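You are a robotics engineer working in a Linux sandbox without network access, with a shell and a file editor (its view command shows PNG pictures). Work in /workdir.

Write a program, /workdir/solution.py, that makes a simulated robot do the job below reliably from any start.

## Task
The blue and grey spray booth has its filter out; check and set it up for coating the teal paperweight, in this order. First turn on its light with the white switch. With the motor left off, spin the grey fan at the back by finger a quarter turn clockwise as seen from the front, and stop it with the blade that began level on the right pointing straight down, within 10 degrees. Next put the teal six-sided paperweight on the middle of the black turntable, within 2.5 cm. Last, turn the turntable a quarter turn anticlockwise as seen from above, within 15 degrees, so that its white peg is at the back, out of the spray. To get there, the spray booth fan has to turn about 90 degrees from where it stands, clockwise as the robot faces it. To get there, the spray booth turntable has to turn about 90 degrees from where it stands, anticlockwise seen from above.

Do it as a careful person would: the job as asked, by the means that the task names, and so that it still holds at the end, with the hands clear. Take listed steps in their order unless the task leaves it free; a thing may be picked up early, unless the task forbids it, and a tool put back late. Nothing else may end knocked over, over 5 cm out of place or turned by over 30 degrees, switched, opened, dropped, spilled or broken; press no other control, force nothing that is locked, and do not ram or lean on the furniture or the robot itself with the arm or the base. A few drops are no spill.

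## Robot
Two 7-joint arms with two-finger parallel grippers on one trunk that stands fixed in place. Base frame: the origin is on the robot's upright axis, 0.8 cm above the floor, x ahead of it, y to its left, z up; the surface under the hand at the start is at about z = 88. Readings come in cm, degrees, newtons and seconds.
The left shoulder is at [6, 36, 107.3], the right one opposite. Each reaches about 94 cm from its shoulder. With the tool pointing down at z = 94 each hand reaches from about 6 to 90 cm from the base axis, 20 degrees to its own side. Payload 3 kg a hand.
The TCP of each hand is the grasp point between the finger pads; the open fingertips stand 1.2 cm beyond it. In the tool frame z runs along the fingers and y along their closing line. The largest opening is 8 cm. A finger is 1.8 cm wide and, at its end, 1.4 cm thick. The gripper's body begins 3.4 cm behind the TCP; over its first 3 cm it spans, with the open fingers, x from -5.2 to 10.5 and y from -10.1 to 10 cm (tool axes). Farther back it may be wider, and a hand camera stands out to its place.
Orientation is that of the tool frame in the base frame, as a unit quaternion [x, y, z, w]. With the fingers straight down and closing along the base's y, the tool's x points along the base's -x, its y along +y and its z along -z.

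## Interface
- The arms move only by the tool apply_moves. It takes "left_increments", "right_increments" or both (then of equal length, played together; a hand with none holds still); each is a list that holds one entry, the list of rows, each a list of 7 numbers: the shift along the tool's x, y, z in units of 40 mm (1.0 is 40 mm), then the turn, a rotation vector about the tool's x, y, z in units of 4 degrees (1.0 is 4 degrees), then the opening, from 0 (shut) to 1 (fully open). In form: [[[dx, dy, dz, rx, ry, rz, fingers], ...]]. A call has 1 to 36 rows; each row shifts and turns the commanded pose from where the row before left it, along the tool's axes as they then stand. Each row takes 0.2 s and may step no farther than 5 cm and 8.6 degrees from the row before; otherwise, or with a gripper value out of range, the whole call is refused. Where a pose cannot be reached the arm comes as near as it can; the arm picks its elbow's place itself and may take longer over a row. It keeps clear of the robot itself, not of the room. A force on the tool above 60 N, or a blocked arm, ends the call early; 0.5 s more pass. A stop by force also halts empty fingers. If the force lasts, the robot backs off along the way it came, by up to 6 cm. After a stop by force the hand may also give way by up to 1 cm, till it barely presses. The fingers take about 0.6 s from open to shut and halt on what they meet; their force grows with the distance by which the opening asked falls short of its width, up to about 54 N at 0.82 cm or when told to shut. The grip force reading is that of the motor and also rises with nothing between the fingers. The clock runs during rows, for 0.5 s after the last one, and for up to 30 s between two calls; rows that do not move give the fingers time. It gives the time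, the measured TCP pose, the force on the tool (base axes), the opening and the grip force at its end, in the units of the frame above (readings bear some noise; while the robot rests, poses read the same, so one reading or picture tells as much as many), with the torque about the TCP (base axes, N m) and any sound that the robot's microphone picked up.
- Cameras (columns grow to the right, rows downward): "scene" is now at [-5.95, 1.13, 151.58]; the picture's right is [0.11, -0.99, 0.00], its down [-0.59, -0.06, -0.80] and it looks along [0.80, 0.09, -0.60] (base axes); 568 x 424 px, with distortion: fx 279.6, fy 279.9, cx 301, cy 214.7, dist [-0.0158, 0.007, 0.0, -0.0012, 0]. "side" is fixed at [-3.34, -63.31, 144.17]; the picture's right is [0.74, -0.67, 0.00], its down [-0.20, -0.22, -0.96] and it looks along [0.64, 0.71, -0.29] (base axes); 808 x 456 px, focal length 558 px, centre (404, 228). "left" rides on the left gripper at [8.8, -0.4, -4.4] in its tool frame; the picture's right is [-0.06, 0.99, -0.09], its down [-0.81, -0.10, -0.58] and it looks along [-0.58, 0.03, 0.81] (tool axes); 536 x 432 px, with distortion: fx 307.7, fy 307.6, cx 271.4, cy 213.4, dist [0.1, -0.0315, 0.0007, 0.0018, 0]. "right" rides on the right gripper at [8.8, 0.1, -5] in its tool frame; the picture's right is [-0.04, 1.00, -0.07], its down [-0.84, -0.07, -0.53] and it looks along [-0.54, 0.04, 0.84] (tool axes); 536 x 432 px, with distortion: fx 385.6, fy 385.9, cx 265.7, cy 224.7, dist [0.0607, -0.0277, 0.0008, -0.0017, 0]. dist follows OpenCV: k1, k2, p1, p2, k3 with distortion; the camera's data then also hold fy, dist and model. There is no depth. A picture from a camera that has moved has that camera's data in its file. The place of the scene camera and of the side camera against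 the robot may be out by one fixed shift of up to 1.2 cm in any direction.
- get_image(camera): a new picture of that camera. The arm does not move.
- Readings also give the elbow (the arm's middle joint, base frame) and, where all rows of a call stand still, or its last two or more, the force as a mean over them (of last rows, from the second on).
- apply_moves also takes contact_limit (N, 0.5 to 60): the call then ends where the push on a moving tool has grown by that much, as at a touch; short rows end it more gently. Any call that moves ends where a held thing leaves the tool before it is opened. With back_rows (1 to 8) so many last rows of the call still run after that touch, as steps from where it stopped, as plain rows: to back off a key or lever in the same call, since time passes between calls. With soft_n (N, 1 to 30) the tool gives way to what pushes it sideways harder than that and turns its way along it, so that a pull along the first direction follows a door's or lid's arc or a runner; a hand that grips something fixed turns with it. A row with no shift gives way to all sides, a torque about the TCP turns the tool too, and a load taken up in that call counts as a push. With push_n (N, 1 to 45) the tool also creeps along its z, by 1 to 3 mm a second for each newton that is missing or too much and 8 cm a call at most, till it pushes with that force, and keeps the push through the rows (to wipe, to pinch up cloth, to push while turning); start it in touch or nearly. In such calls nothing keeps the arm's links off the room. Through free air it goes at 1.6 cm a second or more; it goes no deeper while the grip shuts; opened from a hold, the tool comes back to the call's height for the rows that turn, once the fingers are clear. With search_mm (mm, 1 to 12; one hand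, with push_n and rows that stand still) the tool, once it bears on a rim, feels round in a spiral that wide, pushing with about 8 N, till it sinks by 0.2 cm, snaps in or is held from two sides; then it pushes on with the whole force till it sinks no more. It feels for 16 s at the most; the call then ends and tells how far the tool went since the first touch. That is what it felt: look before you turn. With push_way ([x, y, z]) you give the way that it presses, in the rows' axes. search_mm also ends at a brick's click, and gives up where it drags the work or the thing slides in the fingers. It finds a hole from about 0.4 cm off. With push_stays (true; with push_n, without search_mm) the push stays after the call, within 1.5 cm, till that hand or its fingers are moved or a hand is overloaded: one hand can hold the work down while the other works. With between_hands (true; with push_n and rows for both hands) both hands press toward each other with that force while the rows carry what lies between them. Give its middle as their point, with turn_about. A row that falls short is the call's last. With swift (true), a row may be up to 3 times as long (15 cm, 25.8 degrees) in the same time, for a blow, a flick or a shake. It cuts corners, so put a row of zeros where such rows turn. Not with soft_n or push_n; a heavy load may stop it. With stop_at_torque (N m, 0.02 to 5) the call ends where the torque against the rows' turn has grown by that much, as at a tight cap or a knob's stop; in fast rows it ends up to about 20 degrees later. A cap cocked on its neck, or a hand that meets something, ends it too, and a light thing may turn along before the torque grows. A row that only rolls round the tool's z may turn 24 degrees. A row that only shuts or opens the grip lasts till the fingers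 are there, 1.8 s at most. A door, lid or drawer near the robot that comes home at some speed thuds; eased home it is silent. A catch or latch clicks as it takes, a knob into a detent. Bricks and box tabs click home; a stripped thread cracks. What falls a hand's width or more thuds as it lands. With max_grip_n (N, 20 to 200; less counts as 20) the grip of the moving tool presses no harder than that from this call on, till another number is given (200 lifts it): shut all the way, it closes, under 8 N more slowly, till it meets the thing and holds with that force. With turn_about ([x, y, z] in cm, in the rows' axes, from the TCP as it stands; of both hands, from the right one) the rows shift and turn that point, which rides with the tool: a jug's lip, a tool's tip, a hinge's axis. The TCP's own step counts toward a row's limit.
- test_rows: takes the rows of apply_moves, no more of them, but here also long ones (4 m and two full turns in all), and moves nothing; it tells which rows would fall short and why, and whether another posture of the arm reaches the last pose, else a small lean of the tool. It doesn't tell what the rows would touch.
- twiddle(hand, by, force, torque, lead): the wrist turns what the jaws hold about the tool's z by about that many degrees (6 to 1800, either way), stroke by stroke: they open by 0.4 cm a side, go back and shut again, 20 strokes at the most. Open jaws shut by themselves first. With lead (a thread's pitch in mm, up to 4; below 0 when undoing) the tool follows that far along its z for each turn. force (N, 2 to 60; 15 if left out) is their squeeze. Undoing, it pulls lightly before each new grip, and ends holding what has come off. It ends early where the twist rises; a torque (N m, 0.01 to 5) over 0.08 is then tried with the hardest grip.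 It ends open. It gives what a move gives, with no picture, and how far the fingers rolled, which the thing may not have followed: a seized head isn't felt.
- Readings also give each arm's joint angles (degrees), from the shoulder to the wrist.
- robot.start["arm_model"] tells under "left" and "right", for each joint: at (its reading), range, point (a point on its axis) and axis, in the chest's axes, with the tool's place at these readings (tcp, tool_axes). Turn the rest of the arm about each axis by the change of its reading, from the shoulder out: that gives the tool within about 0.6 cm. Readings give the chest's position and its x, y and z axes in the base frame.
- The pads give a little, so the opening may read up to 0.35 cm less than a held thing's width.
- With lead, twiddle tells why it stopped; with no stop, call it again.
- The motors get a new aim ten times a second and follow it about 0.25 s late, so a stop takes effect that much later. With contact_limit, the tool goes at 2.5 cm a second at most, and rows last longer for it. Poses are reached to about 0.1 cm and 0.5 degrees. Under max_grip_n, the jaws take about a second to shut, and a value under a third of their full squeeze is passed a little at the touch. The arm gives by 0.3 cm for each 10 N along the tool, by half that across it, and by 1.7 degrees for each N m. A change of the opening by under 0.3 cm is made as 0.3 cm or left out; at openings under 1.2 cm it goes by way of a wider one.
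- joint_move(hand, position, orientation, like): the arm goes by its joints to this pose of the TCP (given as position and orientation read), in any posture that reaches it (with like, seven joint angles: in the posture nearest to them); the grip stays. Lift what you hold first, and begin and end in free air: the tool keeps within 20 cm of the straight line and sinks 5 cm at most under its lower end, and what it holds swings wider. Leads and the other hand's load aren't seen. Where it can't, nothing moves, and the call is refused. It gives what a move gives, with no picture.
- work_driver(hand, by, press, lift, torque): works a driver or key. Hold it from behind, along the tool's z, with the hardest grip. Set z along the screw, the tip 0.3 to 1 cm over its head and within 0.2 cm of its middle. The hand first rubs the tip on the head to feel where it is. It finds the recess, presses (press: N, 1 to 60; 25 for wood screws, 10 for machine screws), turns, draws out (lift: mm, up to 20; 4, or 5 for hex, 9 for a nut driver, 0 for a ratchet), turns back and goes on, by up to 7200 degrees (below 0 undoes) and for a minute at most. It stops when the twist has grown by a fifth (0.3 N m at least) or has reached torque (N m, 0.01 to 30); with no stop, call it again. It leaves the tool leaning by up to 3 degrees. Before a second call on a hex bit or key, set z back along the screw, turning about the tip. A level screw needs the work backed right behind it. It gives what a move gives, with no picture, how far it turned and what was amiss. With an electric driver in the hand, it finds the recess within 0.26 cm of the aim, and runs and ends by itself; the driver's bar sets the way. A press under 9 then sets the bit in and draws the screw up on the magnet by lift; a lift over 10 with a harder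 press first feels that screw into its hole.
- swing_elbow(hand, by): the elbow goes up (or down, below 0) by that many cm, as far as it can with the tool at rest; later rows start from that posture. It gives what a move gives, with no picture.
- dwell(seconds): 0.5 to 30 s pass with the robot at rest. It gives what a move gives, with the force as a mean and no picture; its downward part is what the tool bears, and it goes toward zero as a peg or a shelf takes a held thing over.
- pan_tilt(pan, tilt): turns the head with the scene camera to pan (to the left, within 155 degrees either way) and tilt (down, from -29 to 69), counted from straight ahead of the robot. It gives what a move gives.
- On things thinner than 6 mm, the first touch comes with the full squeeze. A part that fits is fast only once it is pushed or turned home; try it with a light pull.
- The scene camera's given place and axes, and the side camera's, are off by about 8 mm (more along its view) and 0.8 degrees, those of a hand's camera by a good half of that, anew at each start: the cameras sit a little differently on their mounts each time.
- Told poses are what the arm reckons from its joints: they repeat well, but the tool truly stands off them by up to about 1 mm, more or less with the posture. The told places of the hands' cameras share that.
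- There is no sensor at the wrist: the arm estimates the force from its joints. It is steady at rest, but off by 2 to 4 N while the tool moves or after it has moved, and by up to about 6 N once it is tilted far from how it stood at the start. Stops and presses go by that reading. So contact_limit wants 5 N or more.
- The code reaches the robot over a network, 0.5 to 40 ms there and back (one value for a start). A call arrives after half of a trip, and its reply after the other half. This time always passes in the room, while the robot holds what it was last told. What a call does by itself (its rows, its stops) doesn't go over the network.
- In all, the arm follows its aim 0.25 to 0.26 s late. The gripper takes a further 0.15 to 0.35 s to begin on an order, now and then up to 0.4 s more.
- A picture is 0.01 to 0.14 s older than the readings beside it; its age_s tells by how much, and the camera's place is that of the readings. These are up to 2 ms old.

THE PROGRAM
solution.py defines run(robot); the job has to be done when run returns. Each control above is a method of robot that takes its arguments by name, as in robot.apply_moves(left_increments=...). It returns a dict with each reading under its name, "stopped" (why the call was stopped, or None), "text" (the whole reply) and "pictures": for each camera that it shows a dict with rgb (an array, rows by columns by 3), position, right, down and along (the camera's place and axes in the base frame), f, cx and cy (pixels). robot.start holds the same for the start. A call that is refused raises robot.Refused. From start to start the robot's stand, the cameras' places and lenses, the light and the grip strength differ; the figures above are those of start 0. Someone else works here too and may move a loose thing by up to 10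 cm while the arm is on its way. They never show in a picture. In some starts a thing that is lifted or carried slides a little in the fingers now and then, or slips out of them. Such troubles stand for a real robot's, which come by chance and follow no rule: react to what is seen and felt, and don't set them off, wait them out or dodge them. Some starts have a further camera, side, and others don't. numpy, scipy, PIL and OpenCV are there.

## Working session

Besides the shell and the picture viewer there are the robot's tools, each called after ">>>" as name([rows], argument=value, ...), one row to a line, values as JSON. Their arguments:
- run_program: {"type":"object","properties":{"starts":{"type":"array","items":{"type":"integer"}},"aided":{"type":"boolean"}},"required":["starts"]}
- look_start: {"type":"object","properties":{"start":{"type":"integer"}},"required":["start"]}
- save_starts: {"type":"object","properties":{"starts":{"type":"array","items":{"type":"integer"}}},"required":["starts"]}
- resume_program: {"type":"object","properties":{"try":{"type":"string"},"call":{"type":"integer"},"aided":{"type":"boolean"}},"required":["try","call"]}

Start 0 reads:
clock: 0.0
left_position: [38.88, 13.15, 140.96]
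left_orientation: [0.0, 1.0, -0.001, 0.0]
left_ft_force: [0.0, 0.0, 0.0]
left_torque: [0.0, 0.0, 0.0]
left_opening: 8.0
left_gripper_force: 0.2
left_joint angles: [22.6, -17.6, 8.7, 85.8, 2.9, 111.5, 32.0]
left_elbow: [3.9, 35.5, 139.89]
right_position: [40.48, -26.68, 142.12]
right_orientation: [-0.001, 1.0, -0.001, 0.0]
right_ft_force: [0.0, 0.0, 0.0]
right_torque: [0.0, 0.0, 0.0]
right_opening: 8.0
right_gripper_force: 0.1
right_joint angles: [6.3, -23.2, 5.6, 88.9, 2.4, 114.2, 12.3]
right_elbow: [1.09, -35.71, 139.6]
chest position: [0.01, 0.01, 107.3]
chest axes: [[1.0, 0.0, 0.0], [0.0, 1.0, 0.0], [0.0, 0.0, 1.0]]
head pan, tilt: [6.2, 36.8]
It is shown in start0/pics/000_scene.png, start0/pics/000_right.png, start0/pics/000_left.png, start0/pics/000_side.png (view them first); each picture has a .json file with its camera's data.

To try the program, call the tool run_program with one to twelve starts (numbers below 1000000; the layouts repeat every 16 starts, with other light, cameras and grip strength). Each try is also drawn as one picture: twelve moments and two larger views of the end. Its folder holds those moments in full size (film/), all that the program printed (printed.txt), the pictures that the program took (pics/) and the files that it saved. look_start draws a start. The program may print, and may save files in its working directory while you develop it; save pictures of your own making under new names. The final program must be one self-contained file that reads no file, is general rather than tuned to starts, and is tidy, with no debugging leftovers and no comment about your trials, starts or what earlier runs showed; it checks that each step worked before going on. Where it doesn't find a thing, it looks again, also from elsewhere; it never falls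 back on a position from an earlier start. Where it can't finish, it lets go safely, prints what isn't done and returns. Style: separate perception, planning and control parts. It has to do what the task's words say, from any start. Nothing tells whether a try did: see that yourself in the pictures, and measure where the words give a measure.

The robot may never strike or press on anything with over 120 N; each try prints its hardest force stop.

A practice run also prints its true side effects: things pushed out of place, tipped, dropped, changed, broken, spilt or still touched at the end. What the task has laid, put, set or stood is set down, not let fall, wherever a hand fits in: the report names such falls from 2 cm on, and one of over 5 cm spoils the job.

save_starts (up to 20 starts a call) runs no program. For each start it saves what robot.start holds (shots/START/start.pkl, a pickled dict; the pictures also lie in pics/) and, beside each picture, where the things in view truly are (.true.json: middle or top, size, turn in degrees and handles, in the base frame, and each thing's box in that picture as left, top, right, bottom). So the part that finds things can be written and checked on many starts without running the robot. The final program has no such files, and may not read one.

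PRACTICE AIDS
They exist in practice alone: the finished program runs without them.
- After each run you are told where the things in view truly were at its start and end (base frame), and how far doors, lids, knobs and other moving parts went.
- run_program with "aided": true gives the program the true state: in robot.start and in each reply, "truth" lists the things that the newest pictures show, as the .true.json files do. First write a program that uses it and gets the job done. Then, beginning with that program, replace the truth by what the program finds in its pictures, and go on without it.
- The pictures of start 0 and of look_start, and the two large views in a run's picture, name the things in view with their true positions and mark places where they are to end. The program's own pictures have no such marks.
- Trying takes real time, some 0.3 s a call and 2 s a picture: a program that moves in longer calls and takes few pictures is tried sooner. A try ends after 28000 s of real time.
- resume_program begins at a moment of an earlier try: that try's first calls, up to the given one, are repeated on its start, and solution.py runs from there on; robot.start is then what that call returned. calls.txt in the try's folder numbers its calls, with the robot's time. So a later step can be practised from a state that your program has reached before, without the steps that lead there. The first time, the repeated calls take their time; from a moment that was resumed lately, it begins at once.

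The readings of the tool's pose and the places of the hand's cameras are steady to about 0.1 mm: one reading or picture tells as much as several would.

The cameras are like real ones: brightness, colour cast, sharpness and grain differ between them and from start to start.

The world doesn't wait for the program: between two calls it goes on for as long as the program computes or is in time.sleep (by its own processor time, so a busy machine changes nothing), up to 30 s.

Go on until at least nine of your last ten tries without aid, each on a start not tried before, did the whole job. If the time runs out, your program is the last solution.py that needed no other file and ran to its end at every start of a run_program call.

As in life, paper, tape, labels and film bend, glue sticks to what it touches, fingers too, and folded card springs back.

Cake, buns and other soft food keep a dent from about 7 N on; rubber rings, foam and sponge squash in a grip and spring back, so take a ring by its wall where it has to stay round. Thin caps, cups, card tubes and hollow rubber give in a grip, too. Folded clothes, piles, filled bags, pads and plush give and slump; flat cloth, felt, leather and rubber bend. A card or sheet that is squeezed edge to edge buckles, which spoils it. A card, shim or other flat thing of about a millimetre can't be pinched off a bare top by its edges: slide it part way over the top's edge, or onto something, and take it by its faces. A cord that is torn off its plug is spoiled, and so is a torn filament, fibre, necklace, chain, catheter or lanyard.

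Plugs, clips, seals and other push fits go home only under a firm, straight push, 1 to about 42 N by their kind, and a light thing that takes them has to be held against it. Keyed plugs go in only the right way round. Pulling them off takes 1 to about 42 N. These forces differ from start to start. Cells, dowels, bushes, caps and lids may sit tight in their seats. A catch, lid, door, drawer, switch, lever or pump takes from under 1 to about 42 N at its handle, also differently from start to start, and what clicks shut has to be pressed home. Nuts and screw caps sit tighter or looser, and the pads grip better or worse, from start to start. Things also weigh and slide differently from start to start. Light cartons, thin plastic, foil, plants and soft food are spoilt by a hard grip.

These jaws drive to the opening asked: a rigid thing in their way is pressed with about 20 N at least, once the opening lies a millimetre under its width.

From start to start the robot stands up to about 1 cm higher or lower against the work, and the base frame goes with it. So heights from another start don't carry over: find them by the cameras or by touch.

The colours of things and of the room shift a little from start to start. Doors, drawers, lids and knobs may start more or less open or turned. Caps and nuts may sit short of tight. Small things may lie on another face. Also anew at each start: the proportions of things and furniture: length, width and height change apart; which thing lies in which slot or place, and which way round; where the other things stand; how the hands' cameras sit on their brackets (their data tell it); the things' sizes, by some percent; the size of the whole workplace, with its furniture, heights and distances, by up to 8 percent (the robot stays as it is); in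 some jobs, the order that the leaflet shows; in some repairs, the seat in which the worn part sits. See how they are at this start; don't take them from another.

```bash
cd /workdir; ls -laR . | head -50; for f in start0/pics/*.json; do echo $f; cat $f; echo; done; nproc; python3 -c "import cv2, scipy, numpy; print(cv2.__version__, scipy.__version__, numpy.__version__)"
```

```text
.:
total 16
drwxr-xr-x  4 agent agent 4096 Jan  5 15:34 .
drwxr-xr-x 22 root  root  4096 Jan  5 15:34 ..
drwxr-xr-x  2 agent agent 4096 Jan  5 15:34 pics
drwxr-xr-x  3 agent agent 4096 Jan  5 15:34 start0

./pics:
total 8
drwxr-xr-x 2 agent agent 4096 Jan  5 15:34 .
drwxr-xr-x 4 agent agent 4096 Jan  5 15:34 ..

./start0:
total 12
drwxr-xr-x 3 agent agent 4096 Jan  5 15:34 .
drwxr-xr-x 4 agent agent 4096 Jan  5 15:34 ..
drwxr-xr-x 2 agent agent 4096 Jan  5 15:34 pics

./start0/pics:
total 1588
drwxr-xr-x 2 agent agent   4096 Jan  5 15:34 .
drwxr-xr-x 3 agent agent   4096 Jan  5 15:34 ..
-rw-r--r-- 1 agent agent    268 Jan  1  1970 000_left.json
-rw-r--r-- 1 agent agent 283609 Jan  1  1970 000_left.png
-rw-r--r-- 1 agent agent    276 Jan  1  1970 000_right.json
-rw-r--r-- 1 agent agent 343240 Jan  1  1970 000_right.png
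-rw-r--r-- 1 agent agent    269 Jan  1  1970 000_scene.json
-rw-r--r-- 1 agent agent 369324 Jan  1  1970 000_scene.png
-rw-r--r-- 1 agent agent    196 Jan  1  1970 000_side.json
-rw-r--r-- 1 agent agent 595427 Jan  1  1970 000_side.png
start0/pics/000_left.json
{"position": [30.13, 12.9, 145.37], "right": [0.0624, 0.9944, 0.085], "down": [0.8106, -0.1002, 0.5769], "along": [0.5822, 0.033, -0.8124], "f": 307.7, "cx": 271.4, "cy": 213.4, "fy": 307.6, "dist": [0.1, -0.0315, 0.0007, 0.0018, 0], "model": "radial", "age_s": 0.017}
start0/pics/000_right.json
{"position": [31.62, -26.65, 147.01], "right": [0.0372, 0.9969, 0.0696], "down": [0.8419, -0.0687, 0.5352], "along": [0.5383, 0.0387, -0.8419], "f": 385.6, "cx": 265.7, "cy": 224.7, "fy": 385.9, "dist": [0.0607, -0.0277, 0.0008, -0.0017, 0], "model": "radial", "age_s": 0.025}
start0/pics/000_scene.json
{"position": [-5.95, 1.13, 151.58], "right": [0.1072, -0.9942, 0.0], "down": [-0.595, -0.0642, -0.8012], "along": [0.7966, 0.0859, -0.5984], "f": 279.6, "cx": 301.0, "cy": 214.7, "fy": 279.9, "dist": [-0.0158, 0.007, 0.0, -0.0012, 0], "model": "radial", "age_s": 0.023}
start0/pics/000_side.json
{"position": [-3.34, -63.31, 144.17], "right": [0.7404, -0.6722, 0.0], "down": [-0.1965, -0.2164, -0.9563], "along": [0.6428, 0.708, -0.2923], "f": 558.0, "cx": 404.0, "cy": 228.0, "age_s": 0.119}
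2
4.12.0 1.16.1 2.3.5
```

View /workdir/start0/pics/000_scene.png

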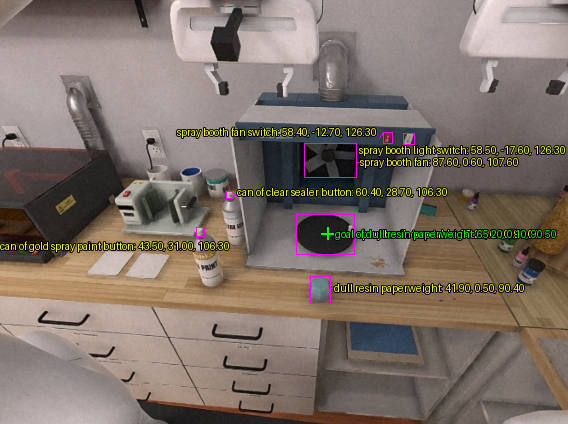

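View /workdir/start0/pics/000_right.png

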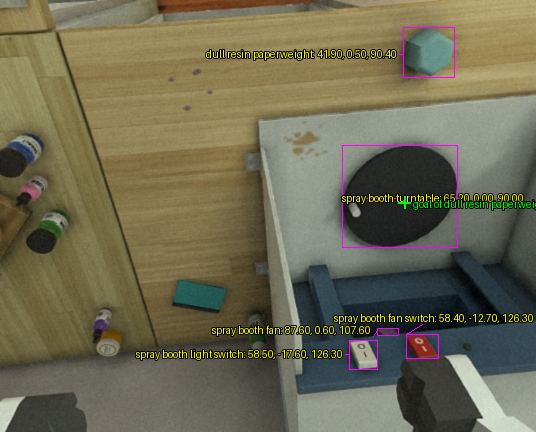

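View /workdir/start0/pics/000_left.png

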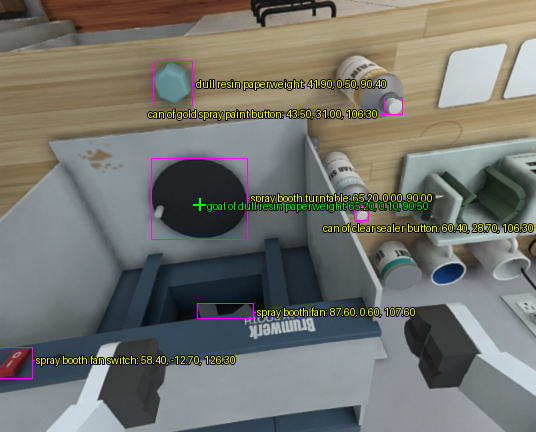

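View /workdir/start0/pics/000_side.png

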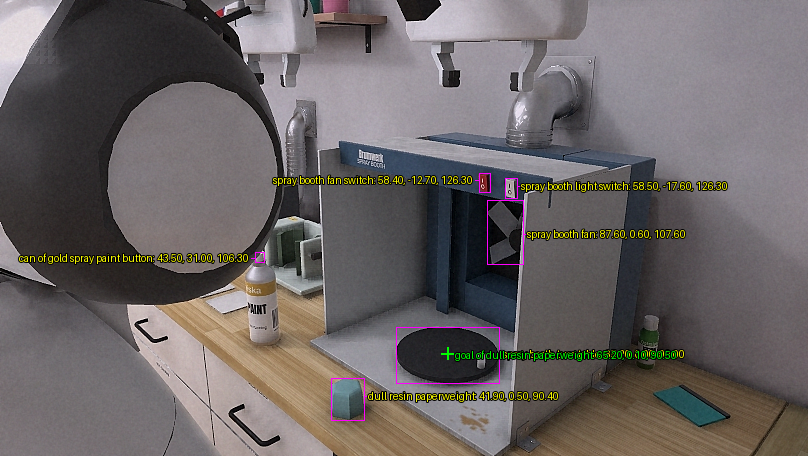

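>>> save_starts(starts=[0,1,2,3,4,5,6,7,8,9,10,11,12,13,14,15,16,17,18,19])

```text
shots/0: start.pkl, pics/000_scene.true.json, pics/000_right.true.json, pics/000_left.true.json, pics/000_side.true.json
shots/1: start.pkl, pics/000_scene.true.json, pics/000_right.true.json, pics/000_left.true.json, pics/000_side.true.json
shots/2: start.pkl, pics/000_scene.true.json, pics/000_right.true.json, pics/000_left.true.json, pics/000_side.true.json
shots/3: start.pkl, pics/000_scene.true.json, pics/000_right.true.json, pics/000_left.true.json, pics/000_side.true.json
shots/4: start.pkl, pics/000_scene.true.json, pics/000_right.true.json, pics/000_left.true.json, pics/000_side.true.json
shots/5: start.pkl, pics/000_scene.true.json, pics/000_right.true.json, pics/000_left.true.json, pics/000_side.true.json
shots/6: start.pkl, pics/000_scene.true.json, pics/000_right.true.json, pics/000_left.true.json, pics/000_side.true.json
shots/7: start.pkl, pics/000_scene.true.json, pics/000_right.true.json, pics/000_left.true.json, pics/000_side.true.json
shots/8: start.pkl, pics/000_scene.true.json, pics/000_right.true.json, pics/000_left.true.json, pics/000_side.true.json
shots/9: start.pkl, pics/000_scene.true.json, pics/000_right.true.json, pics/000_left.true.json, pics/000_side.true.json
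shots/10: start.pkl, pics/000_scene.true.json, pics/000_right.true.json, pics/000_left.true.json, pics/000_side.true.json
shots/11: start.pkl, pics/000_scene.true.json, pics/000_right.true.json, pics/000_left.true.json, pics/000_side.true.json
shots/12: start.pkl, pics/000_scene.true.json, pics/000_right.true.json, pics/000_left.true.json, pics/000_side.true.json
shots/13: start.pkl, pics/000_scene.true.json, pics/000_right.true.json, pics/000_left.true.json, pics/000_side.true.json
shots/14: start.pkl, pics/000_scene.true.json, pics/000_right.true.json, pics/000_left.true.json, pics/000_side.true.json
shots/15: start.pkl, pics/000_scene.true.json, pics/000_right.true.json, pics/000_left.true.json, pics/000_side.true.json
shots/16: start.pkl, pics/000_scene.true.json, pics/000_right.true.json, pics/000_left.true.json, pics/000_side.true.json
shots/17: start.pkl, pics/000_scene.true.json, pics/000_right.true.json, pics/000_left.true.json, pics/000_side.true.json
shots/18: start.pkl, pics/000_scene.true.json, pics/000_right.true.json, pics/000_left.true.json, pics/000_side.true.json
shots/19: start.pkl, pics/000_scene.true.json, pics/000_right.true.json, pics/000_left.true.json, pics/000_side.true.json
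```

```bash
cd /workdir; ls shots/0/pics shots/1/pics; cat shots/0/pics/000_scene.true.json; echo; python3 -c "
import pickle,pprint
d=pickle.load(open('shots/0/start.pkl','rb'))
for k,v in d.items():
    if k=='pictures':
        for c,p in v.items(): print(c,{a:(b if a!='rgb' else b.shape) for a,b in p.items()})
    else: print(k); pprint.pprint(v,width=200)
"
```

```text
shots/0/pics:
000_left.json
000_left.png
000_left.true.json
000_right.json
000_right.png
000_right.true.json
000_scene.json
000_scene.png
000_scene.true.json
000_side.json
000_side.png
000_side.true.json

shots/1/pics:
000_left.json
000_left.png
000_left.true.json
000_right.json
000_right.png
000_right.true.json
000_scene.json
000_scene.png
000_scene.true.json
000_side.json
000_side.png
000_side.true.json
{"time_s": 0.0, "things": [{"name": "spray booth light switch", "centre": [58.5, -17.6, 126.3], "handles": [[58.0, -17.6, 127.0]], "moves": "turns", "axis": [-0.02, 1.0, 0.0], "pivot": [58.8, -17.6, 126.3], "now": -0.0, "shut_open": [0.0, 24.0], "box": [403, 133, 414, 144]}, {"name": "spray booth fan", "centre": [87.6, 0.6, 107.6], "moves": "turns", "axis": [1.0, 0.02, 0.0], "pivot": [87.6, 0.6, 107.6], "now": -0.0, "shut_open": [0.0, 360.0], "box": [304, 143, 356, 177]}, {"name": "dull resin paperweight", "centre": [41.9, 0.5, 90.4], "size": [5.2, 6.0, 4.7], "yaw": 91.0, "tilt": 0, "foot_top_z": [88.0, 92.7], "box": [310, 276, 330, 303]}, {"name": "top of the spray booth turntable", "top": [65.2, 0.1, 90.5], "size": [11.7, 11.7], "yaw": -89.0}, {"name": "spray booth turntable", "centre": [65.2, 0.0, 90.0], "handles": [[65.4, -8.2, 92.2]], "moves": "turns", "axis": [0.0, 0.0, 1.0], "pivot": [65.2, 0.1, 90.1], "now": 0.0, "shut_open": [0.0, 360.0], "box": [296, 214, 354, 254]}, {"name": "spray booth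 fan switch", "centre": [58.4, -12.7, 126.3], "handles": [[57.9, -12.8, 127.0]], "moves": "turns", "axis": [-0.02, 1.0, 0.0], "pivot": [58.7, -12.7, 126.3], "now": -0.0, "shut_open": [0.0, 24.0], "box": [383, 132, 392, 143]}, {"name": "can of gold spray paint button", "centre": [43.5, 31.0, 106.3], "handles": [[43.5, 31.0, 107.0]], "moves": "slides", "axis": [0.0, 0.0, -1.0], "now": -0.0, "shut_open": [0.0, 0.3], "box": [196, 227, 204, 236]}, {"name": "can of clear sealer button", "centre": [60.4, 28.7, 106.3], "handles": [[60.4, 28.7, 107.0]], "moves": "slides", "axis": [0.0, 0.0, -1.0], "now": -0.0, "shut_open": [0.0, 0.3], "box": [226, 191, 233, 198]}]}
stopped
None
text
('clock: 0.0\n'
 'left_position: [38.88, 13.15, 140.96]\n'
 'left_orientation: [0.0, 1.0, -0.001, 0.0]\n'
 'left_ft_force: [0.0, 0.0, 0.0]\n'
 'left_torque: [0.0, 0.0, 0.0]\n'
 'left_opening: 8.0\n'
 'left_gripper_force: 0.2\n'
 'left_joint angles: [22.6, -17.6, 8.7, 85.8, 2.9, 111.5, 32.0]\n'
 'left_elbow: [3.9, 35.5, 139.89]\n'
 'right_position: [40.48, -26.68, 142.12]\n'
 'right_orientation: [-0.001, 1.0, -0.001, 0.0]\n'
 'right_ft_force: [0.0, 0.0, 0.0]\n'
 'right_torque: [0.0, 0.0, 0.0]\n'
 'right_opening: 8.0\n'
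 'right_gripper_force: 0.1\n'
 'right_joint angles: [6.3, -23.2, 5.6, 88.9, 2.4, 114.2, 12.3]\n'
 'right_elbow: [1.09, -35.71, 139.6]\n'
 'chest position: [0.01, 0.01, 107.3]\n'
 'chest axes: [[1.0, 0.0, 0.0], [0.0, 1.0, 0.0], [0.0, 0.0, 1.0]]\n'
 'head pan, tilt: [6.2, 36.8]')
clock
0.0
left_position
[38.88, 13.15, 140.96]
left_orientation
[0.0, 1.0, -0.001, 0.0]
left_ft_force
[0.0, 0.0, 0.0]
left_torque
[0.0, 0.0, 0.0]
left_opening
8.0
left_gripper_force
0.2
left_joint angles
[22.6, -17.6, 8.7, 85.8, 2.9, 111.5, 32.0]
left_elbow
[3.9, 35.5, 139.89]
right_position
[40.48, -26.68, 142.12]
right_orientation
[-0.001, 1.0, -0.001, 0.0]
right_ft_force
[0.0, 0.0, 0.0]
right_torque
[0.0, 0.0, 0.0]
right_opening
8.0
right_gripper_force
0.1
right_joint angles
[6.3, -23.2, 5.6, 88.9, 2.4, 114.2, 12.3]
right_elbow
[1.09, -35.71, 139.6]
chest position
[0.01, 0.01, 107.3]
chest axes
[[1.0, 0.0, 0.0], [0.0, 1.0, 0.0], [0.0, 0.0, 1.0]]
head pan, tilt
[6.2, 36.8]
scene {'position': array([ -5.95,   1.13, 151.58]), 'right': array([ 0.1072, -0.9942,  0.    ]), 'down': array([-0.595 , -0.0642, -0.8012]), 'along': array([ 0.7966,  0.0859, -0.5984]), 'f': 279.6, 'cx': 301.0, 'cy': 214.7, 'fy': 279.9, 'dist': array([-0.0158,  0.007 ,  0.    , -0.0012,  0.    ]), 'model': 'radial', 'age_s': 0.023, 'rgb': (424, 568, 3)}
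right {'position': array([ 31.62, -26.65, 147.01]), 'right': array([0.0372, 0.9969, 0.0696]), 'down': array([ 0.8419, -0.0687,  0.5352]), 'along': array([ 0.5383,  0.0387, -0.8419]), 'f': 385.6, 'cx': 265.7, 'cy': 224.7, 'fy': 385.9, 'dist': array([ 0.0607, -0.0277,  0.0008, -0.0017,  0.    ]), 'model': 'radial', 'age_s': 0.025, 'rgb': (432, 536, 3)}
left {'position': array([ 30.13,  12.9 , 145.37]), 'right': array([0.0624, 0.9944, 0.085 ]), 'down': array([ 0.8106, -0.1002,  0.5769]), 'along': array([ 0.5822,  0.033 , -0.8124]), 'f': 307.7, 'cx': 271.4, 'cy': 213.4, 'fy': 307.6, 'dist': array([ 0.1   , -0.0315,  0.0007,  0.0018,  0.    ]), 'model': 'radial', 'age_s': 0.017, 'rgb': (432, 536, 3)}
side {'position': array([ -3.34, -63.31, 144.17]), 'right': array([ 0.7404, -0.6722,  0.    ]), 'down': array([-0.1965, -0.2164, -0.9563]), 'along': array([ 0.6428,  0.708 , -0.2923]), 'f': 558.0, 'cx': 404.0, 'cy': 228.0, 'age_s': 0.119, 'rgb': (456, 808, 3)}
arm_model
{'left': {'at': [22.58, -17.57, 8.75, 85.8, 2.91, 111.49, 31.99],
          'axis': [[0.0, 0.0, -1.0], [0.384, 0.9233, 0.0], [0.2787, -0.1159, -0.9534], [0.5134, 0.8569, 0.0459], [-0.7891, 0.4924, -0.3673], [0.5298, 0.8481, -0.0014], [0.0, 0.0017, 1.0]],
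          'point': [[6.0, 36.0, 0.0], [6.0, 36.0, 0.0], [-2.81, 39.66, 30.13], [3.89, 35.52, 32.59], [31.41, 17.87, 54.35], [31.41, 17.87, 54.35], [38.87, 13.19, 43.66]],
          'range': [[-164.0, 164.0], [-99.0, 99.0], [-164.0, 164.0], [6.0, 174.0], [-164.0, 164.0], [-33.0, 179.0], [-209.0, 119.0]],
          'slides': [False, False, False, False, False, False, False],
          'tcp': [38.87, 13.17, 33.66],
          'tool_axes': [[-1.0, 0.0001, 0.0], [0.0001, 1.0, -0.0017], [0.0, -0.0017, -1.0]]},
 'right': {'at': [6.27, -23.17, 5.63, 88.89, 2.36, 114.21, 12.33],
           'axis': [[0.0, 0.0, 1.0], [-0.1092, 0.994, 0.0], [-0.3911, -0.043, 0.9194], [-0.1984, 0.9794, -0.0386], [0.891, 0.1966, 0.4093], [-0.215, 0.9766, -0.0011], [-0.0006, -0.0012, -1.0]],
           'point': [[6.0, -36.0, 0.0], [6.0, -36.0, 0.0], [-6.36, -37.36, 29.05], [1.06, -35.73, 32.28], [31.9, -28.57, 55.52], [31.9, -28.57, 55.52], [40.49, -26.69, 44.81]],
           'range': [[-164.0, 164.0], [-99.0, 99.0], [-164.0, 164.0], [6.0, 174.0], [-164.0, 164.0], [-33.0, 179.0], [-209.0, 119.0]],
           'slides': [False, False, False, False, False, False, False],
           'tcp': [40.48, -26.7, 34.81],
           'tool_axes': [[-1.0, -0.0016, 0.0006], [-0.0016, 1.0, -0.0012], [-0.0006, -0.0012, -1.0]]}}
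```

```bash
cd /workdir; mkdir -p dev; cat > dev/mont.py <<'E'
import cv2,numpy as np,sys
def mont(files,cols,out,scale=1.0,labels=None):
    ims=[cv2.imread(f) if isinstance(f,str) else f for f in files]
    ims=[cv2.resize(i,None,fx=scale,fy=scale,interpolation=cv2.INTER_AREA if scale<1 else cv2.INTER_CUBIC) for i in ims]
    h=max(i.shape[0] for i in ims);w=max(i.shape[1] for i in ims)
    rows=(len(ims)+cols-1)//cols
    M=np.zeros((rows*h,cols*w,3),np.uint8)
    for k,i in enumerate(ims):
        r,c=divmod(k,cols);M[r*h:r*h+i.shape[0],c*w:c*w+i.shape[1]]=i
        cv2.putText(M,str(labels[k] if labels else k),(c*w+5,r*h+20),0,0.6,(0,255,255),2)
    cv2.imwrite(out,M)
if __name__=='__main__':
    fs=sys.argv[4:]
    mont(fs,int(sys.argv[2]),sys.argv[1],float(sys.argv[3]),[ '/'.join(f.split('/')[-3::2])[-24:] for f in fs])
E
python3 dev/mont.py dev/m1.png 3 1 shots/{0..8}/pics/000_scene.png;python3 dev/mont.py dev/m2.png 3 1 shots/{9..17}/pics/000_scene.png
```

```text
(no output)
```

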